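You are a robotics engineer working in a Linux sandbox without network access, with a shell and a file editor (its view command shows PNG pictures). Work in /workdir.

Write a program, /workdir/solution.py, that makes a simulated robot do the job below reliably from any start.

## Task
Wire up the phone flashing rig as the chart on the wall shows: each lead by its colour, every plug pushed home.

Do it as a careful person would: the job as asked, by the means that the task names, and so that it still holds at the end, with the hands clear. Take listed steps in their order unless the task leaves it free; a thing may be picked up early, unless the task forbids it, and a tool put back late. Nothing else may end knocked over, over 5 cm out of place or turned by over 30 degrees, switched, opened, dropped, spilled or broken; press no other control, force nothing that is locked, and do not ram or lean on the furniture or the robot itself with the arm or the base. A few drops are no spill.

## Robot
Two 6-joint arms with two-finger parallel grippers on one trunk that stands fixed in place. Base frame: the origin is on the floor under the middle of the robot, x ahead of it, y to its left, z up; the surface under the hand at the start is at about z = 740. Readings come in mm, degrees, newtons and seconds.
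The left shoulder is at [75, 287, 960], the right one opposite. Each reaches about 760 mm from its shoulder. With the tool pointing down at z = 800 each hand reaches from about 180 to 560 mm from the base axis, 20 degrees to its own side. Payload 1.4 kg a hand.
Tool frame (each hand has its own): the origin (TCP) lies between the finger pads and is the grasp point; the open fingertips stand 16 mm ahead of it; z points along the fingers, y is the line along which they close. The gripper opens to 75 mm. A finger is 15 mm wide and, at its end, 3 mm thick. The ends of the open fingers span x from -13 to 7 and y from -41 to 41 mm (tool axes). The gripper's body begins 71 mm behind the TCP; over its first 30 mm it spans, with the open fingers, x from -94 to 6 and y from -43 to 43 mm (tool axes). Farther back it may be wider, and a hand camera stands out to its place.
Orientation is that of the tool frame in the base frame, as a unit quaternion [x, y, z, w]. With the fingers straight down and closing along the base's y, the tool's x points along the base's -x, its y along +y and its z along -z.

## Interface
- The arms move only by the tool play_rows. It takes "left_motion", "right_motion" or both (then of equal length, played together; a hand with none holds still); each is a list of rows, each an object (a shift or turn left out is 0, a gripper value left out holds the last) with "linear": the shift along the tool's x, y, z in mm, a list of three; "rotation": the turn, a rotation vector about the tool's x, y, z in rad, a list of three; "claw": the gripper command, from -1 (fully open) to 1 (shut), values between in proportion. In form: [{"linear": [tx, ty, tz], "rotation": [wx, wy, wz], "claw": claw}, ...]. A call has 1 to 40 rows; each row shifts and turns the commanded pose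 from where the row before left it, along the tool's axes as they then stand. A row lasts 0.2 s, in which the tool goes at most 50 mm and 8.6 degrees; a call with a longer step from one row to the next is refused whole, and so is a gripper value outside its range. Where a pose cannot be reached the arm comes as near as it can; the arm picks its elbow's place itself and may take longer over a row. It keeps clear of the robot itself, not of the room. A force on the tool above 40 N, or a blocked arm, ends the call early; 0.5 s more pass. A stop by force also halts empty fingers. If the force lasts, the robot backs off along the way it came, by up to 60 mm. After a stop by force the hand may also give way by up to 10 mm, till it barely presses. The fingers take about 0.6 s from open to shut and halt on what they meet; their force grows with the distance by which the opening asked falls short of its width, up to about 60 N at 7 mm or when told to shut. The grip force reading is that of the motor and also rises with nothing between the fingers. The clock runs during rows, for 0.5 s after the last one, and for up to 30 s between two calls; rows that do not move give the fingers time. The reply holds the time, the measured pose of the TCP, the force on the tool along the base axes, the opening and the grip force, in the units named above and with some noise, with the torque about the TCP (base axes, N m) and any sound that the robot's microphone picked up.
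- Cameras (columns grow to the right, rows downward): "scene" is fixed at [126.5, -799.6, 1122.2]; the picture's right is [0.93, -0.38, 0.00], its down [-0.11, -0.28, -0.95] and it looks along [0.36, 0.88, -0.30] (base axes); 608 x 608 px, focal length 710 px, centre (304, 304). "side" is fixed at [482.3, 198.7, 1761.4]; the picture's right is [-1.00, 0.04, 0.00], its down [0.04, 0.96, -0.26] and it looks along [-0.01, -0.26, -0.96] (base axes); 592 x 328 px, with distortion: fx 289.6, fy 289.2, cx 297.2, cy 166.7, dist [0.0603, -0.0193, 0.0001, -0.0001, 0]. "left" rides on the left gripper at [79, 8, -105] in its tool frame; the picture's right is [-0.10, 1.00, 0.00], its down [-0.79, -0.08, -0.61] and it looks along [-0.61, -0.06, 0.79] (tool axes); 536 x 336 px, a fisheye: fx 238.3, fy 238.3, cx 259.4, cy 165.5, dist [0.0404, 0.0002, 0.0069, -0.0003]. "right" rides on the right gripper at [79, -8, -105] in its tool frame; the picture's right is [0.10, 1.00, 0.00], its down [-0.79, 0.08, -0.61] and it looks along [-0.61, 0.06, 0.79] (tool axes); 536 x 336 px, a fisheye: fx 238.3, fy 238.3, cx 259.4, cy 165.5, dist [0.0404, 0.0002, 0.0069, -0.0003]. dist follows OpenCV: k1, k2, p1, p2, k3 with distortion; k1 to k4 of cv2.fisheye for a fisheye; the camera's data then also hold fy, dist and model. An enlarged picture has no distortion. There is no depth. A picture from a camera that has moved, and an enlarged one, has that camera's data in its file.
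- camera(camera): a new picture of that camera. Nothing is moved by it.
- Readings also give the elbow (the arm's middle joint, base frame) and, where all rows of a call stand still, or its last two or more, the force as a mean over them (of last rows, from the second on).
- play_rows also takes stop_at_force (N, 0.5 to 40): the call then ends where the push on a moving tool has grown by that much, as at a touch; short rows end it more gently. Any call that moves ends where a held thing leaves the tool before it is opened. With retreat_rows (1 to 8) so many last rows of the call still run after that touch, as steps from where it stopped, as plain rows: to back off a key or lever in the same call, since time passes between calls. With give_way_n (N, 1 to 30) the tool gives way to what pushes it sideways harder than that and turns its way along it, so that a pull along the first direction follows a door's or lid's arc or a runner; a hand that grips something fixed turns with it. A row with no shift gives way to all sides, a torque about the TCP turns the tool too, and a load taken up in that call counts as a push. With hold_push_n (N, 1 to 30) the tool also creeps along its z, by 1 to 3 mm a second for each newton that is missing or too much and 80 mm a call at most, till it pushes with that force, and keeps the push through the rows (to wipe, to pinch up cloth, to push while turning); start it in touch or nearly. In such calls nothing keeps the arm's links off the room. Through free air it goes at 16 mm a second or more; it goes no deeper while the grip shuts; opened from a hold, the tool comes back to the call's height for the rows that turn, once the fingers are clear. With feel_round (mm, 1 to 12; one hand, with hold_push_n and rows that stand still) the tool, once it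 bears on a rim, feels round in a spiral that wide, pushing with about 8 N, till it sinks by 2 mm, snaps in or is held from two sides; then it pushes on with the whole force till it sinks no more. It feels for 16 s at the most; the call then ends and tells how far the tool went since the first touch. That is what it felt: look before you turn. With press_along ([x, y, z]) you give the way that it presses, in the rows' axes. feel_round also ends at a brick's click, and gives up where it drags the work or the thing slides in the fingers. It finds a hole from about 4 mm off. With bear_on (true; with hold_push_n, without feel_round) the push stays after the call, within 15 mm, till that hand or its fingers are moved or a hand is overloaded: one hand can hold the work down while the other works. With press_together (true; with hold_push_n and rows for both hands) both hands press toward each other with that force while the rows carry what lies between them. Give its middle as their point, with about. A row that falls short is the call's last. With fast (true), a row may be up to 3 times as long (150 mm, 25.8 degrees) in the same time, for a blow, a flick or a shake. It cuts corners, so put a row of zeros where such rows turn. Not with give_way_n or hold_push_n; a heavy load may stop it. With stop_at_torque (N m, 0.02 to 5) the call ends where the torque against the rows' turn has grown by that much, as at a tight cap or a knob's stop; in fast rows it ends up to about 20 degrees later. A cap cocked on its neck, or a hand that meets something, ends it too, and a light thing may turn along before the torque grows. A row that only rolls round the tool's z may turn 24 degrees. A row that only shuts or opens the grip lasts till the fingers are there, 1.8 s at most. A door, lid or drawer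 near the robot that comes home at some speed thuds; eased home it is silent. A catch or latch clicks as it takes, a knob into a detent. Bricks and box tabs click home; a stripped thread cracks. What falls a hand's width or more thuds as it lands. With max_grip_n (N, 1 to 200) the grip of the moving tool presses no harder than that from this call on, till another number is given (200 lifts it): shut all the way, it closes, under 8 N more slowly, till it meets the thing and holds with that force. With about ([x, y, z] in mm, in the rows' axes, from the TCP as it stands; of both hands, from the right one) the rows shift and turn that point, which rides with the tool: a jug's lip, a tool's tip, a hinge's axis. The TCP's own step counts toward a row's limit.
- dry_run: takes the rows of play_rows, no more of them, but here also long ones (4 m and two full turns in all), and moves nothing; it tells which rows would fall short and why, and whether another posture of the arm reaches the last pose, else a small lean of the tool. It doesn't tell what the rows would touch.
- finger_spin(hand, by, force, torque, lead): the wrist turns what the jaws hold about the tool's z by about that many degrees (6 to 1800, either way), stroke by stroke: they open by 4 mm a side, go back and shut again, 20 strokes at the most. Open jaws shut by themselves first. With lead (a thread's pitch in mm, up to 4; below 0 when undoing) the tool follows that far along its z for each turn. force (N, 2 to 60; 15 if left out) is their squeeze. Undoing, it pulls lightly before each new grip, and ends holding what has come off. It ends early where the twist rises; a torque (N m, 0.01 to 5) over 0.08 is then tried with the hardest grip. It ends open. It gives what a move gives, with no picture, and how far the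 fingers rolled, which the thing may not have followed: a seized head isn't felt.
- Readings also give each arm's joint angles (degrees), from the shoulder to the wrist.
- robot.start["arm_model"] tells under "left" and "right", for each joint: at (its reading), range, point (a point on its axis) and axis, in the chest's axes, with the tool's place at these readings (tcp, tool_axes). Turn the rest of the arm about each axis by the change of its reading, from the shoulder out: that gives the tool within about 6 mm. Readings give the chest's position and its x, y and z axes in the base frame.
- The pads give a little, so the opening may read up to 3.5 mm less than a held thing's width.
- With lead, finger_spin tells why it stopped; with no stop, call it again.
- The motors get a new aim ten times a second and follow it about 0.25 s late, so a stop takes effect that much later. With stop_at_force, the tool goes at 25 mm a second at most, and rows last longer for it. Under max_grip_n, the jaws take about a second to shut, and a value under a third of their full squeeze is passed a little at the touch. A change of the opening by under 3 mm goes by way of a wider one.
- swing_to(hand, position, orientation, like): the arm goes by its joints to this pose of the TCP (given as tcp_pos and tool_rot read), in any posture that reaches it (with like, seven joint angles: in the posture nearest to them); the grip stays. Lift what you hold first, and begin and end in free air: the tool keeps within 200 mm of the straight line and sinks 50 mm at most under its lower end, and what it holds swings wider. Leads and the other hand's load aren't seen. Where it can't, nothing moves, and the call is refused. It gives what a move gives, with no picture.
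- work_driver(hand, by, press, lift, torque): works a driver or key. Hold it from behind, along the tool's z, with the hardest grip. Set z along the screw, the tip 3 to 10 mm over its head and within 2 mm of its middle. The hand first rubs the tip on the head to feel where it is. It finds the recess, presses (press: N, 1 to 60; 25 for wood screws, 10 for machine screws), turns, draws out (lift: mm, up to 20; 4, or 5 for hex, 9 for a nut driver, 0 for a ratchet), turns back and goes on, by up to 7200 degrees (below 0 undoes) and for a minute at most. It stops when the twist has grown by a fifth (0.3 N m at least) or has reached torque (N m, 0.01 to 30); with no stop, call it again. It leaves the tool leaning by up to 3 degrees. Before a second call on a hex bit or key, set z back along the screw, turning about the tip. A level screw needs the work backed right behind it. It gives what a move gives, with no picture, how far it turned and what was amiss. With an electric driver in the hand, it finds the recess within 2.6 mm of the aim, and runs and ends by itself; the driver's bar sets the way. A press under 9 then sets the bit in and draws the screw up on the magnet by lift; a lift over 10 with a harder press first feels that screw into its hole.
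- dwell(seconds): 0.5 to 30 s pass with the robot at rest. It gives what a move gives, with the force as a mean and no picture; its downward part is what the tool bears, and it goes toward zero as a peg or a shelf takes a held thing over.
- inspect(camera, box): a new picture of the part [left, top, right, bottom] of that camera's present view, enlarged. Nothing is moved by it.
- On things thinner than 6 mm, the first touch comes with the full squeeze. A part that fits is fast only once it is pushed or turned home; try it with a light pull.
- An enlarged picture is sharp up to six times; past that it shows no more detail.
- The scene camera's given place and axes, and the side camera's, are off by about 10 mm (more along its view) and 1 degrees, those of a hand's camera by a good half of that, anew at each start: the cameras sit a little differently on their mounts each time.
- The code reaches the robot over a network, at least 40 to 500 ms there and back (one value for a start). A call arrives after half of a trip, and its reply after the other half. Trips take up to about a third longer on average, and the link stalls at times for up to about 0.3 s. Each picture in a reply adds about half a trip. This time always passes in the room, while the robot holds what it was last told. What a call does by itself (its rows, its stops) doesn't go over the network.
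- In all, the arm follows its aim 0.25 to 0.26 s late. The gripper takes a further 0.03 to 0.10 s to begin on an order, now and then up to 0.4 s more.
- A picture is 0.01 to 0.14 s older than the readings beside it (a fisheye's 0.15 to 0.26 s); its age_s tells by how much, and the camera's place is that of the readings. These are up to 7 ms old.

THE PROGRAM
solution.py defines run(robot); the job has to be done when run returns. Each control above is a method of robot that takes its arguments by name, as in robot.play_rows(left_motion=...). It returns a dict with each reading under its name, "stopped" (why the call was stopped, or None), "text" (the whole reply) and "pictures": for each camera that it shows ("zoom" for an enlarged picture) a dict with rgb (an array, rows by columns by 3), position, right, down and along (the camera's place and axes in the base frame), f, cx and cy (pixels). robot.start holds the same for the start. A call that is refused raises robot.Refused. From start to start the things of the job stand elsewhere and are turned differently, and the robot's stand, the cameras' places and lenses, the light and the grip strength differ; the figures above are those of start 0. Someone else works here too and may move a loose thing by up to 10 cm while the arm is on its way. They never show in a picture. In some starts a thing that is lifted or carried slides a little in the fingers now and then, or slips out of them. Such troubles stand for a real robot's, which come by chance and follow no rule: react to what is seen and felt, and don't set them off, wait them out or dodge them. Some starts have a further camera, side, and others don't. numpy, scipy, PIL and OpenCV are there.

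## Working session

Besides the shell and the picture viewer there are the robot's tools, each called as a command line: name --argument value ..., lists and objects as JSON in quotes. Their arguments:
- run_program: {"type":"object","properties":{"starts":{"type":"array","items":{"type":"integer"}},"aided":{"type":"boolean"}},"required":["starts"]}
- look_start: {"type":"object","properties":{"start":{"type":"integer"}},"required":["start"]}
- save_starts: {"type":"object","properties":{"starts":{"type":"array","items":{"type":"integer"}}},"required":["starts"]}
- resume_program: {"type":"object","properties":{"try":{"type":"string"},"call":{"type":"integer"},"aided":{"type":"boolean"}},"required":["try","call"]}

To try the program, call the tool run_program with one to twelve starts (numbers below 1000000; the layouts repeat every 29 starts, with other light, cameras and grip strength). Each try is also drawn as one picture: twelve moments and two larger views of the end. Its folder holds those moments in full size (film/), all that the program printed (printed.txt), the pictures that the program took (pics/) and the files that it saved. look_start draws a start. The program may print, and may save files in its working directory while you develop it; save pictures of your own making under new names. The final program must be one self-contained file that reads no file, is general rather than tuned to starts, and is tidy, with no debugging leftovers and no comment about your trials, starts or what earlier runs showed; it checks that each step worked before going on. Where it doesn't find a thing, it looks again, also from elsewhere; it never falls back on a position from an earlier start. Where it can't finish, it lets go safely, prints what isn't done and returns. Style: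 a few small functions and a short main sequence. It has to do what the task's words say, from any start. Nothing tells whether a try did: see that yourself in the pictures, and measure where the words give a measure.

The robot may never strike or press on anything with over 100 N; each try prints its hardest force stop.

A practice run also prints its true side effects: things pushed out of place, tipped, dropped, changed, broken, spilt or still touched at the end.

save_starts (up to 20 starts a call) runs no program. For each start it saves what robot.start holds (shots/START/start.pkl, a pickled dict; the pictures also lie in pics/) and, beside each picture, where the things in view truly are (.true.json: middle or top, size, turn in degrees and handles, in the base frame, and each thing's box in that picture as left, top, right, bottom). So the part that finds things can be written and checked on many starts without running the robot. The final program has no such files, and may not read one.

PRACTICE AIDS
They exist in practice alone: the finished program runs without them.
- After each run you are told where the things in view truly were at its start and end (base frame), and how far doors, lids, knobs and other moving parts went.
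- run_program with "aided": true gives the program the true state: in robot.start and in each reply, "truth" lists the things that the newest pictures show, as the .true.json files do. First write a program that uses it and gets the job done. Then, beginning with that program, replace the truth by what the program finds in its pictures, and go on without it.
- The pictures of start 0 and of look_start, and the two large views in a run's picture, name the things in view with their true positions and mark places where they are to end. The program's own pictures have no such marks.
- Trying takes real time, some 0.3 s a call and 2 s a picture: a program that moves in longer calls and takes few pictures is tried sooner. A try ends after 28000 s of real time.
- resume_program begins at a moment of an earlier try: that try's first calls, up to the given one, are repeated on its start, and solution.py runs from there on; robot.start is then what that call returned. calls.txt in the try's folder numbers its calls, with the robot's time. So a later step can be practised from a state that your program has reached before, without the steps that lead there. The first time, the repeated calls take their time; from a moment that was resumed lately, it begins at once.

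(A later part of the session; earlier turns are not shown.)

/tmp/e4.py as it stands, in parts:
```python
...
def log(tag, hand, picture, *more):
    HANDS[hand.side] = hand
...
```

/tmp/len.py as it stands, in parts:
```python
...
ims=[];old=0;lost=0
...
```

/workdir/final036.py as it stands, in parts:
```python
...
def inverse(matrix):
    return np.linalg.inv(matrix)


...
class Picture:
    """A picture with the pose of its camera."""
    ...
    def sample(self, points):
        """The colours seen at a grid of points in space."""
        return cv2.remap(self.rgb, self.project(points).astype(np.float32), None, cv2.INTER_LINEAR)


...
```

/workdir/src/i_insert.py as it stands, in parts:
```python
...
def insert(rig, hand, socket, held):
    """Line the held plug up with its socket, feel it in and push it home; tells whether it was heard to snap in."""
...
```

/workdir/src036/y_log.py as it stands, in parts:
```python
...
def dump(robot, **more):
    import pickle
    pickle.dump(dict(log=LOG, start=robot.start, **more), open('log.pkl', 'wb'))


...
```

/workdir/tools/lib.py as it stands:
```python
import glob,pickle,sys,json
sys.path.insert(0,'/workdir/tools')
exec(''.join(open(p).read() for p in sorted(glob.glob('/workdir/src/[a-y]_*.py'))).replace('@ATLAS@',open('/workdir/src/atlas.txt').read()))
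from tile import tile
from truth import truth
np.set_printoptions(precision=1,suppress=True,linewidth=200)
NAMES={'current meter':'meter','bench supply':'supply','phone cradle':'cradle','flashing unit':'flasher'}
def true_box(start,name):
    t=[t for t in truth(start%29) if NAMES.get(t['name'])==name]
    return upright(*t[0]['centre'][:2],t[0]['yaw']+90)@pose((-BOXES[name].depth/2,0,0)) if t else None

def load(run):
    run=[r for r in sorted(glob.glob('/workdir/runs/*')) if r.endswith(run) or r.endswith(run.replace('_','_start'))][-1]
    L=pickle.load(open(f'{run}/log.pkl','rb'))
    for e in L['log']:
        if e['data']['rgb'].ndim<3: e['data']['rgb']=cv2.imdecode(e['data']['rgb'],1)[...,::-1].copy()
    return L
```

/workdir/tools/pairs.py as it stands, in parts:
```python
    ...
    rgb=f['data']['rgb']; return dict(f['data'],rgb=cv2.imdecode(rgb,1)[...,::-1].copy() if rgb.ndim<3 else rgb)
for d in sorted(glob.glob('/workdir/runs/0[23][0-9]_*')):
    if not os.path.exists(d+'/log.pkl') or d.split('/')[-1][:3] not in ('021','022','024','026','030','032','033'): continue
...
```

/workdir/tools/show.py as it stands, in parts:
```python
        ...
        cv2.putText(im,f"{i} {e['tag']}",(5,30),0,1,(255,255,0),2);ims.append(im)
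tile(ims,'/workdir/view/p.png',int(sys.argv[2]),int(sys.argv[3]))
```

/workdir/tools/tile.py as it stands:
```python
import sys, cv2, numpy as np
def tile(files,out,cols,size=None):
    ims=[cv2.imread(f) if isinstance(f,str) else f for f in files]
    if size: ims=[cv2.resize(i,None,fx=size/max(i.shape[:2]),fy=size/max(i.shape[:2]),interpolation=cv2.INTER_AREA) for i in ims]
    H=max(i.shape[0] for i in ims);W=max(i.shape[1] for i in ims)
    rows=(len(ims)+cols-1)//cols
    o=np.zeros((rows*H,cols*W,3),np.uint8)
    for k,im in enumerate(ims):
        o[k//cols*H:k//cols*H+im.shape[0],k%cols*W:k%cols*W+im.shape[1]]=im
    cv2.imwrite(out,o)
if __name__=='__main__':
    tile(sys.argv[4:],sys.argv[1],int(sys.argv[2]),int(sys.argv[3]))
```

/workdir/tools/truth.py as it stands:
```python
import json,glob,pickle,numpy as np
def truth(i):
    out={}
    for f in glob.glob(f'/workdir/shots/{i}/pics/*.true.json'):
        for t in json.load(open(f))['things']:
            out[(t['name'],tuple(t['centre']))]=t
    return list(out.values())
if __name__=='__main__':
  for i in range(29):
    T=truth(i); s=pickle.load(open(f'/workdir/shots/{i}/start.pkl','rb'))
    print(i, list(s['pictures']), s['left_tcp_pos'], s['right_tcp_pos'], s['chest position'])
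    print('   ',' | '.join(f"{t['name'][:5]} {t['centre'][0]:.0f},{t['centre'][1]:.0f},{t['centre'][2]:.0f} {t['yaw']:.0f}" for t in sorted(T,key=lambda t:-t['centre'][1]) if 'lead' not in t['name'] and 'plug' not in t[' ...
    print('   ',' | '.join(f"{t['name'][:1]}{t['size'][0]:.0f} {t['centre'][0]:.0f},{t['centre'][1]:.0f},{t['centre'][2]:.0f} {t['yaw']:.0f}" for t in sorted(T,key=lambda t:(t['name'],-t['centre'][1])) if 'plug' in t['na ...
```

```bash
cd /workdir && cat > tools/ends.py <<'EOF'
import sys,numpy as np
# line: start | 8 plugs x y z (IN DC OUT BATT USB POWER PHONE DATA) | meter supply cradle flasher x y turn
S=[('IN',0,33,35.5),('DC',1,37,35.5),('OUT',0,-33,35.5),('BATT',2,36.7,25.5),('USB',1,-37,35.5),('POWER',3,35,35.5),('PHONE',2,-23.8,63.3),('DATA',3,-35,35.5)]
D=[120,140,140,120]; A=[]
for l in sys.stdin:
    st,p,b=l.split('|'); p=np.array(p.split(),float).reshape(8,3); b=np.array(b.split(),float).reshape(4,3); row=[]
    for q,(n,i,y,z) in zip(p,S):
        a=np.radians(b[i,2]+90); d=q[:2]-b[i,:2]
        row.append((-(d@(np.cos(a),np.sin(a)))-D[i]/2, d@(-np.sin(a),np.cos(a))-y, q[2]-740-z))
    A.append(row); print(st,' '.join(f'{s[0]} {r[0]:.1f}/{r[1]:+.0f}' for s,r in zip(S,row)))
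print('mean',np.mean(A,0)[:,0].round(1),'sd',np.std(A,0)[:,0].round(1))
EOF
cat > ends036.txt <<'EOF'
199|469 318 776 463 171 776 472 253 776 474 -4 767 464 99 777 466 -164 776 473 -63 803 473 -231 775|545 290 -87 549 136 -89 559 -40 -90 545 -191 -85
200|513 369 776 521 225 776 519 305 776 510 45 766 512 154 777 503 -118 776 509 -13 803 510 -184 776|591 343 -85 601 181 -96 594 10 -90 582 -145 -85
201|529 276 776 515 115 776 530 212 777 521 -48 766 517 45 776 515 -217 775 518 -106 804 521 -284 777|604 245 -89 601 82 -88 604 -86 -92 593 -245 -85
202|496 282 776 475 121 776 495 218 776 474 -53 766 474 50 776 476 -227 776 473 -111 803 479 -296 776|570 250 -90 559 85 -90 559 -90 -90 553 -260 -89
203|484 213 777 472 66 776 488 149 776 460 -98 766 474 -5 776 486 -259 777 462 -156 802 468 -324 776|561 185 -86 558 32 -88 546 -128 -86 550 -313 -107
204|492 288 776 474 121 776 492 223 776 475 -54 767 474 49 777 489 -215 775 474 -110 803 485 -283 776|566 255 -91 559 85 -90 560 -90 -90 562 -255 -95
205|485 327 776 451 172 776 486 262 776 475 -5 766 456 100 777 476 -156 776 474 -62 802 476 -223 776|560 297 -89 538 143 -85 560 -40 -90 552 -190 -90
206|496 193 776 466 25 776 495 129 777 468 -149 766 459 -49 776 469 -292 776 470 -207 803 458 -360 776|570 161 -90 547 -19 -95 554 -179 -86 538 -339 -100
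207|470 256 776 475 120 776 485 194 776 464 -51 766 475 46 776 466 -211 776 469 -107 804 463 -279 776|550 242 -77 560 84 -90 552 -75 -83 539 -250 -94
208|488 177 776 464 -3 776 493 114 777 475 -149 766 472 -76 777 493 -326 775 473 -205 803 494 -393 776|565 152 -85 552 -29 -83 559 -184 -90 569 -360 -90
209|545 187 776 509 12 777 545 123 776 511 -150 766 519 -61 777 513 -325 776 508 -207 804 520 -392 776|619 155 -90 598 -12 -81 595 -188 -92 592 -352 -85
210|545 236 776 502 64 777 545 171 776 516 -109 767 514 -9 777 524 -280 776 514 -166 803 518 -346 776|620 205 -90 591 42 -80 601 -146 -90 596 -321 -97
EOF
python3 tools/ends.py < ends036.txt; grep -n -i -E "snap|feel_round" runs/036_start203/calls.txt | cut -c1-200 | head -20; head -c 600 runs/036_start203/calls.txt; ls runs/036_start203 runs/036_start203/film; ls runs/036_start203/pics | wc -l
```

```text
199 IN 14.4/-1 DC 15.4/-1 OUT 14.8/-0 BATT 15.0/-1 USB 15.6/+1 POWER 16.3/-1 PHONE 16.0/+1 DATA 15.2/+1
200 IN 15.4/-0 DC 14.2/-2 OUT 15.0/+1 BATT 14.0/-2 USB 15.7/+1 POWER 16.3/-1 PHONE 15.0/+1 DATA 15.1/+2
201 IN 14.4/-1 DC 14.8/-1 OUT 14.6/+1 BATT 14.3/-2 USB 15.2/+3 POWER 15.3/-0 PHONE 15.2/+1 DATA 15.1/+2
202 IN 14.0/-1 DC 14.0/-1 OUT 15.0/+1 BATT 15.0/+0 USB 15.0/+2 POWER 16.4/-1 PHONE 16.0/+3 DATA 14.6/+0
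203 IN 14.9/+0 DC 14.8/-0 OUT 15.3/+2 BATT 13.7/-1 USB 15.2/+3 POWER 17.0/-2 PHONE 15.7/+2 DATA 15.2/+1
204 IN 14.6/-1 DC 15.0/-1 OUT 13.4/-0 BATT 15.0/-1 USB 15.0/+1 POWER 16.2/-2 PHONE 16.0/+4 DATA 14.3/+0
205 IN 14.5/-2 DC 14.1/-1 OUT 14.6/-1 BATT 15.0/-2 USB 15.4/+1 POWER 16.0/-1 PHONE 16.0/+2 DATA 16.0/+2
206 IN 14.0/-1 DC 14.5/-0 OUT 15.0/+1 BATT 13.7/-1 USB 15.1/-1 POWER 16.1/-1 PHONE 15.7/+2 DATA 15.1/+0
207 IN 14.8/-1 DC 15.0/-1 OUT 14.1/+1 BATT 14.4/-2 USB 15.0/-1 POWER 15.5/-1 PHONE 16.3/+2 DATA 13.8/+1
208 IN 14.5/-1 DC 14.2/-0 OUT 15.0/+1 BATT 14.0/-2 USB 15.1/+0 POWER 16.0/-1 PHONE 16.0/+3 DATA 15.0/+2
209 IN 14.0/-1 DC 14.1/+1 OUT 14.0/+1 BATT 15.3/-2 USB 15.7/+1 POWER 16.3/-1 PHONE 16.3/+2 DATA 15.2/+1
210 IN 15.0/-2 DC 13.8/+0 OUT 15.0/-1 BATT 15.0/+0 USB 14.7/+0 POWER 16.5/-3 PHONE 17.0/+4 DATA 14.4/+1
mean [14.5 14.5 14.7 14.5 15.2 16.2 15.9 14.9] sd [0.4 0.5 0.5 0.6 0.3 0.4 0.5 0.6]
1 3.2 s play_rows
2 3.3 s inspect
3 4.8 s play_rows
4 4.9 s inspect
5 7.8 s play_rows
6 7.8 s inspect
7 9.3 s play_rows
8 9.4 s inspect
9 12.7 s play_rows
10 12.8 s camera
11 17.0 s play_rows
12 17.1 s inspect
13 19.8 s play_rows
14 19.9 s camera
15 23.1 s play_rows
16 23.2 s inspect
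17 25.9 s play_rows
18 26.0 s inspect
19 29.1 s play_rows
20 29.2 s inspect
21 31.7 s play_rows
22 31.8 s inspect
23 34.4 s play_rows
24 34.5 s inspect
25 37.8 s play_rows
26 37.9 s inspect
27 40.3 s play_rows
28 40.4 s camera
29 43.3 s play_rows
30 43.4 s inspect
31 46.3 s play_rows
32 46.4 s inspect
33 50.6 s plruns/036_start203:
calls.txt
film
film.png
pics
printed.txt
solution.py

runs/036_start203/film:
00_0s.png
01_51s.png
02_89s.png
03_148s.png
04_211s.png
05_328s.png
06_454s.png
07_659s.png
08_773s.png
09_953s.png
10_1114s.png
11_1354s.png
648
```

View /workdir/runs/036_start203/film.png

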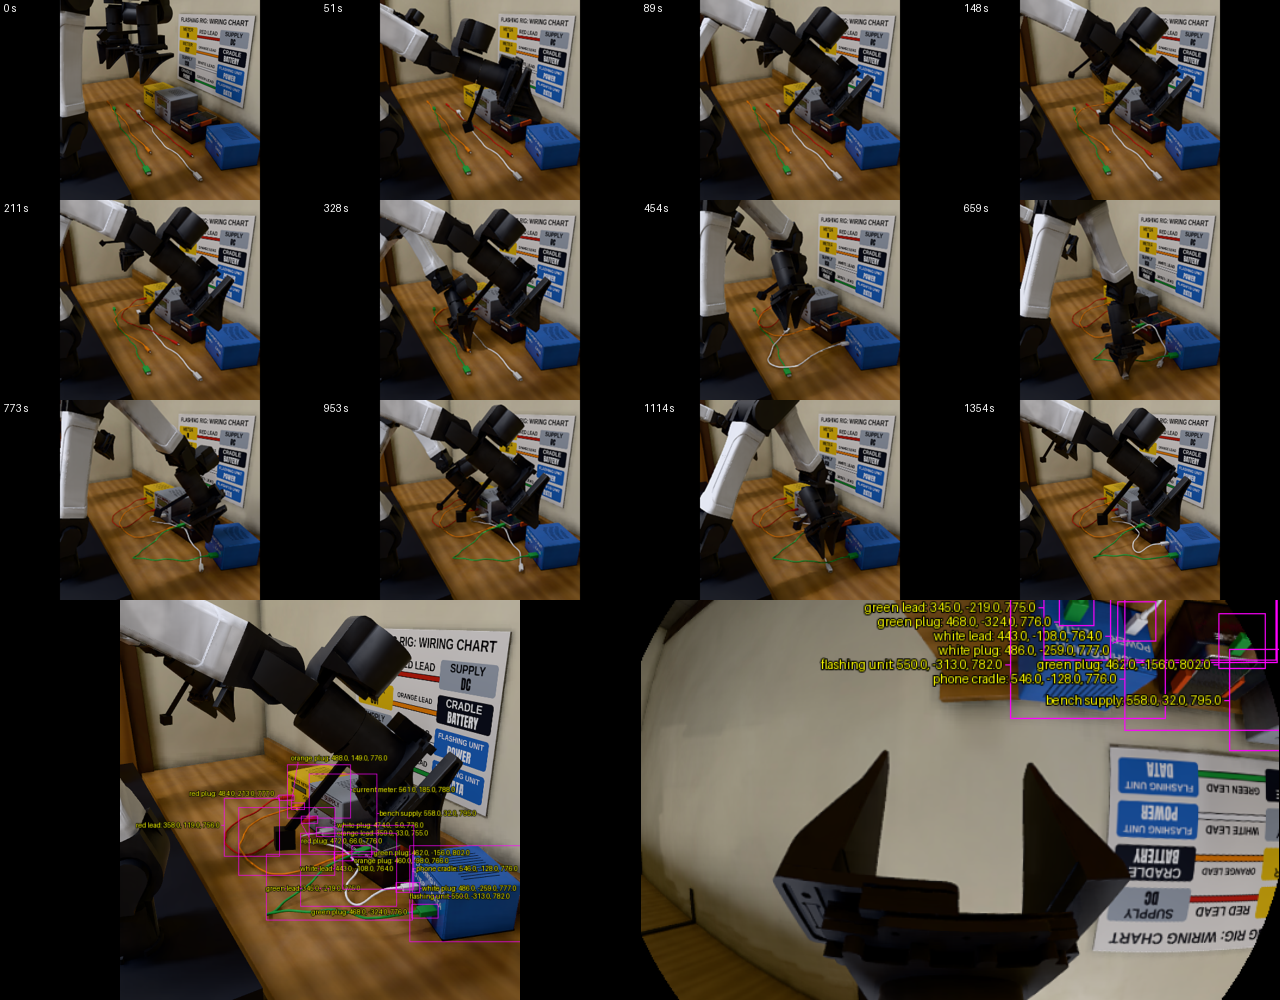

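```bash
cd /workdir && ls runs/036_start203/pics | sed -n '1,8p;300,306p'; cat > tools/sheet.py <<'EOF'
import sys,glob,cv2,numpy as np,os,re
# sheet.py run cols size t0 t1 [wide|zoom|all] [step]
run,cols,size,t0,t1=sys.argv[1],*map(int,sys.argv[2:6]); what=(sys.argv[6:]+['all'])[0]; step=int((sys.argv[7:]+[1])[0])
d='/workdir/runs/'+run.replace('_','_start')
T=[float(l.split()[1]) for l in open(d+'/calls.txt') if l.split()[3] in('inspect','camera')]
F=[f for f in sorted(glob.glob(d+'/pics/*.png')+glob.glob(d+'/pics/*.jpg'),key=lambda f:int(os.path.basename(f).split('_')[0])) if not os.path.basename(f).startswith('000')]
print(len(T),len(F)); ims=[]
for t,f in [(t,f) for t,f in zip(T,F) if t0<=t<=t1 and (what=='all' or ('zoom' in f)==(what=='zoom'))][::step]:
    im=np.uint8(255*(cv2.imread(f)[::-1,::-1]/255.)**.7)
    if 'zoom' not in f: im=im[90:,60:476] if what=='wide' else im[:,100:436]
    im=cv2.resize(im,(size,size*246//416 if what=='wide' else size),interpolation=cv2.INTER_AREA)
    cv2.putText(im,f'{t:.0f}s',(3,14),0,.5,(255,255,0),1); ims.append(im)
while len(ims)%cols: ims.append(0*ims[0])
cv2.imwrite('/workdir/view/p.png',np.concatenate([np.concatenate(ims[i:i+cols],1) for i in range(0,len(ims),cols)]))
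EOF
python3 tools/sheet.py 036_203 10 140 440 990
```

```text
000_left.json
000_left.png
000_right.json
000_right.png
000_scene.json
000_scene.png
000_side.json
000_side.png
323_zoom.png
325_zoom.json
325_zoom.png
339_zoom.json
339_zoom.png
344_zoom.json
344_zoom.png
320 320
```

View /workdir/view/p.png

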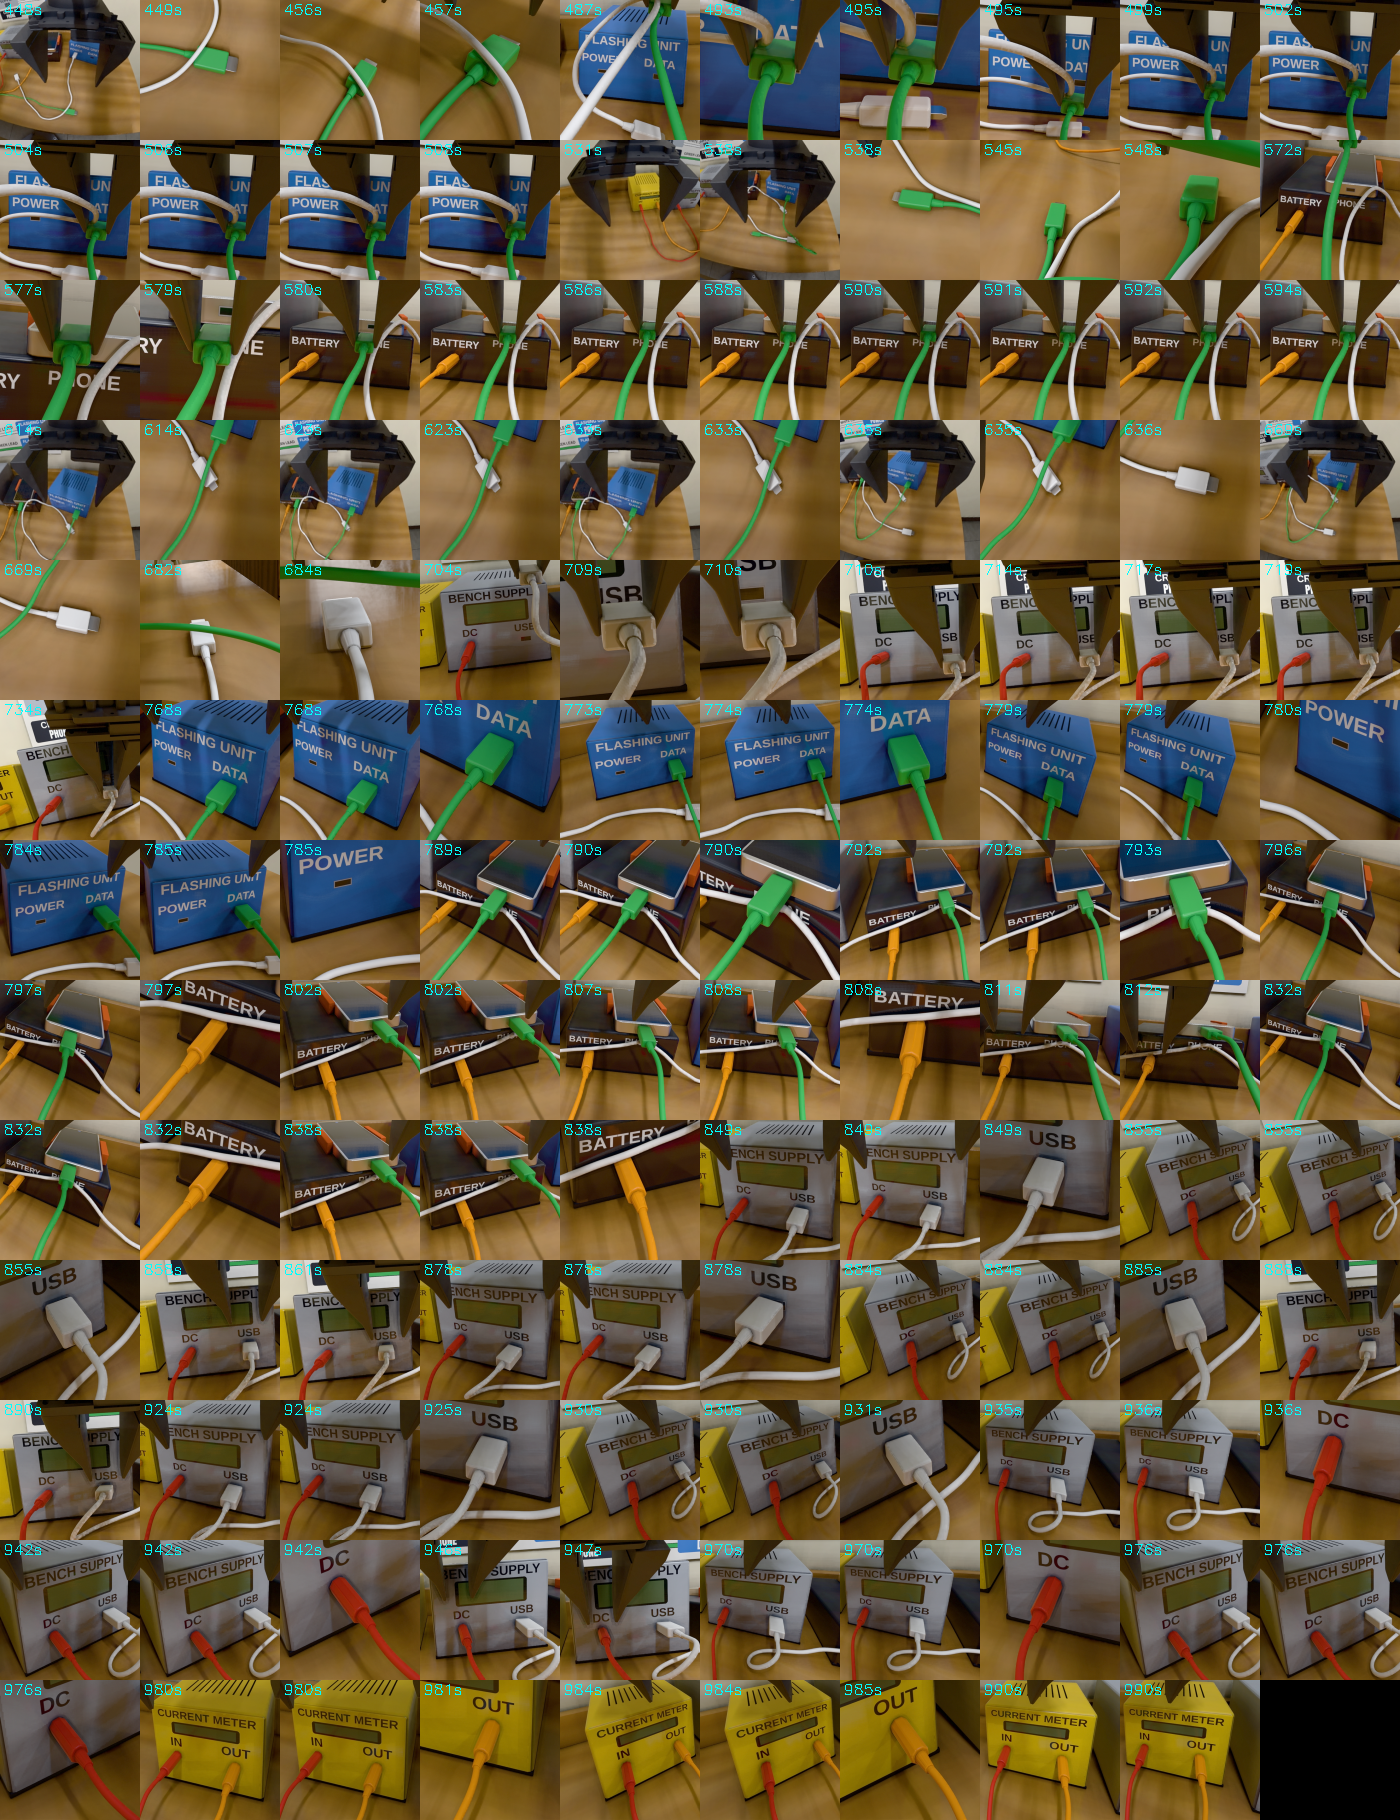

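```bash
cd /workdir && grep -v -E " (play_rows|inspect|camera)$" runs/036_start207/calls.txt | cut -c1-160 | head -20; python3 tools/sheet.py 036_207 10 140 430 860
```

```text
222 222
```

View /workdir/view/p.png

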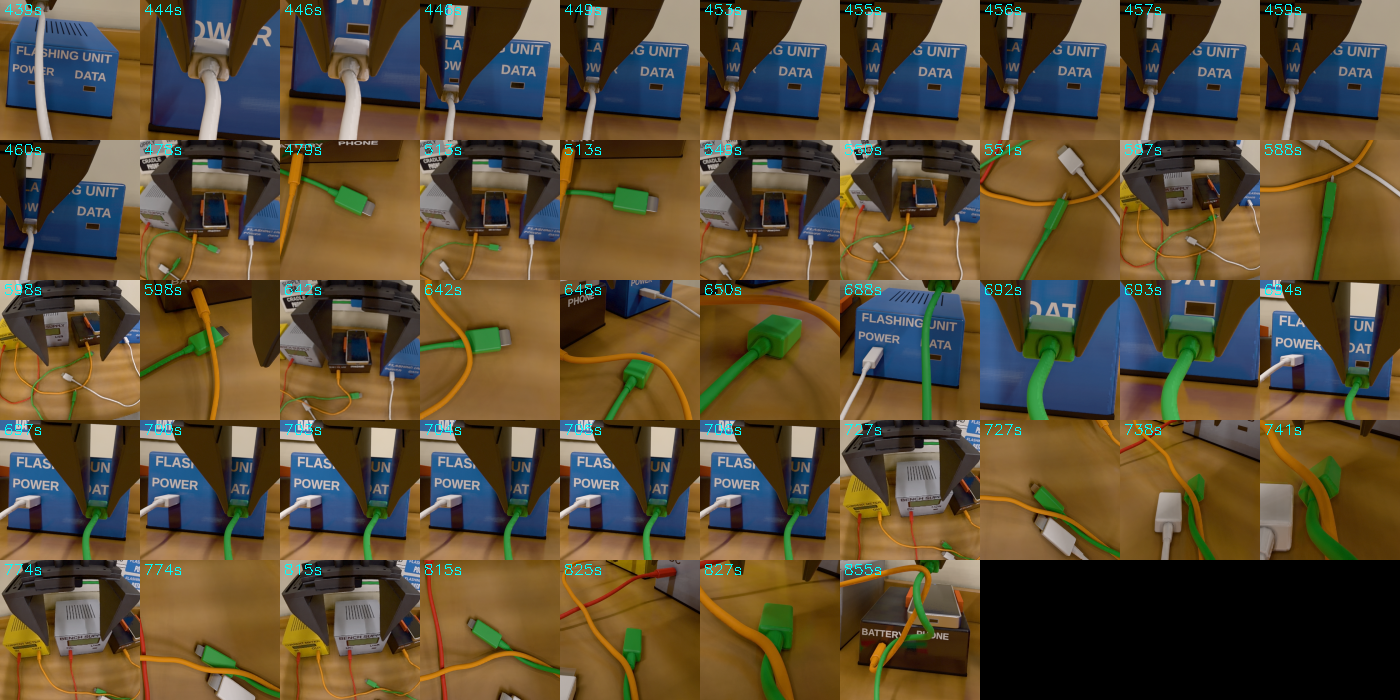

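```bash
cd /workdir && cat > tools/thread.py <<'EOF'
import sys; sys.path.insert(0,'/workdir/tools')
from lib import *
import os
if not os.path.exists('/tmp/lift.pkl'):
    out=[]
    for d in sorted(glob.glob('/workdir/runs/0[23][0-9]_*')):
        if not os.path.exists(d+'/log.pkl') or d.split('/')[-1][:3] not in ('021','022','024','026','030','032','033'): continue
        try: log=pickle.load(open(d+'/log.pkl','rb'))['log']
        except Exception as e: continue
        for i,e in enumerate(log):
            if e['tag']=='low': lab=e['more'][0]
            if e['tag']=='lifted' and e['gap']>7 and log[i+1]['tag']=='above': out.append((os.path.basename(d).replace('start',''),i,lab,e,log[i+1]))
    pickle.dump(out,open('/tmp/lift.pkl','wb'))
rows=[]
for run,i,lab,e,a in pickle.load(open('/tmp/lift.pkl','rb')):
    r=[]
    for f in (e,a):
        p=Picture(dict(f['data'],rgb=cv2.imdecode(f['data']['rgb'],1)[...,::-1].copy()),inverse(f['true'])@f['pose'])
        pts=np.array([np.linspace((6,s*(f['gap']/2+3),4),(6,s*(f['gap']/2+9),-36),41) for s in(-1,1)])
        v=p.sample(pts).max(2).astype(float); r.append((v>2*np.median(v)+25).sum(1))
    rows.append((run,i,lab,r,e,a))
one=lambda c:c.max()>=3 and c.min()==0
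print(len(rows),'lifted one',sum(one(r[3][0]) for r in rows),'both',sum(r[3][0].min()>0 for r in rows),'above one',sum(one(r[3][1]) for r in rows))
tiles=[]
for run,i,lab,r,e,a in [x for x in rows if one(x[3][0])]+[x for x in rows if not one(x[3][0]) and one(x[3][1])]:
    im=np.concatenate([np.uint8(255*(cv2.imdecode(f['data']['rgb'],1)[100:240,190:330][::-1,::-1]/255.)**.7) for f in(e,a)],1)
    cv2.putText(im,f'{run}/{i} {r[0]} {r[1]}',(0,11),0,.42,(255,255,0),1); tiles.append(im)
while len(tiles)%5: tiles.append(0*tiles[0])
cv2.imwrite('view/p.png',np.concatenate([np.concatenate(tiles[i:i+5],1) for i in range(0,min(50,len(tiles)),5)]))
EOF
python3 tools/thread.py
```

```text
472 lifted one 14 both 14 above one 4
```

View /workdir/view/p.png

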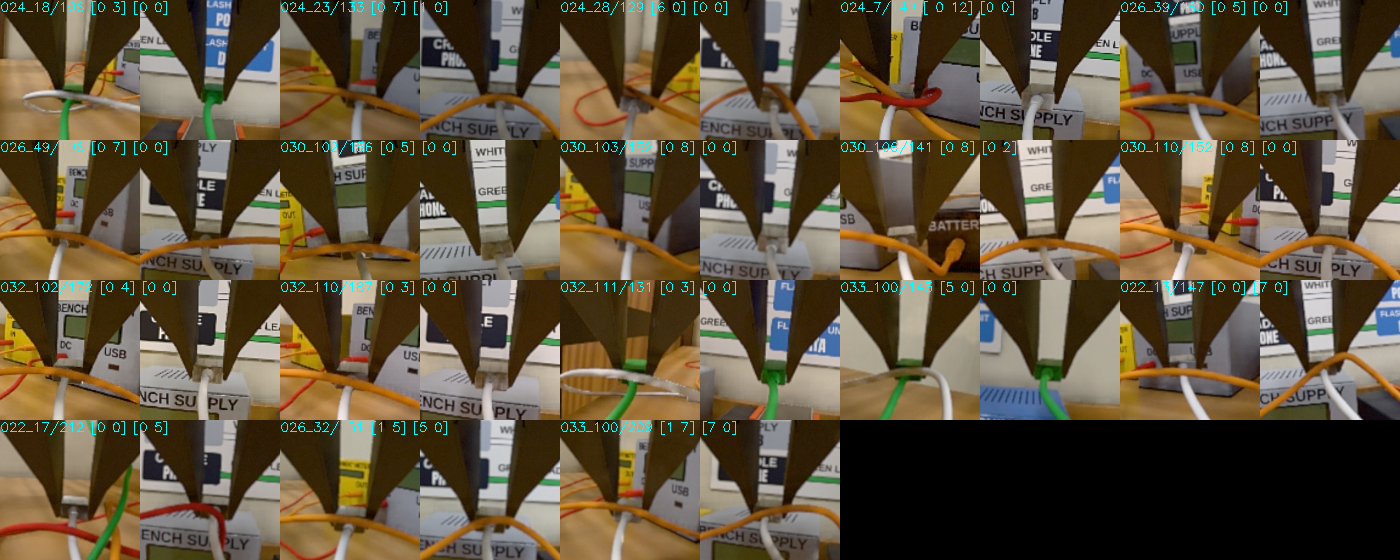

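```bash
cd /workdir && cmp solution.py final036.py && df -h . | tail -1
```

```text
/dev/vda        252G  5.4G   76G   7% /
```

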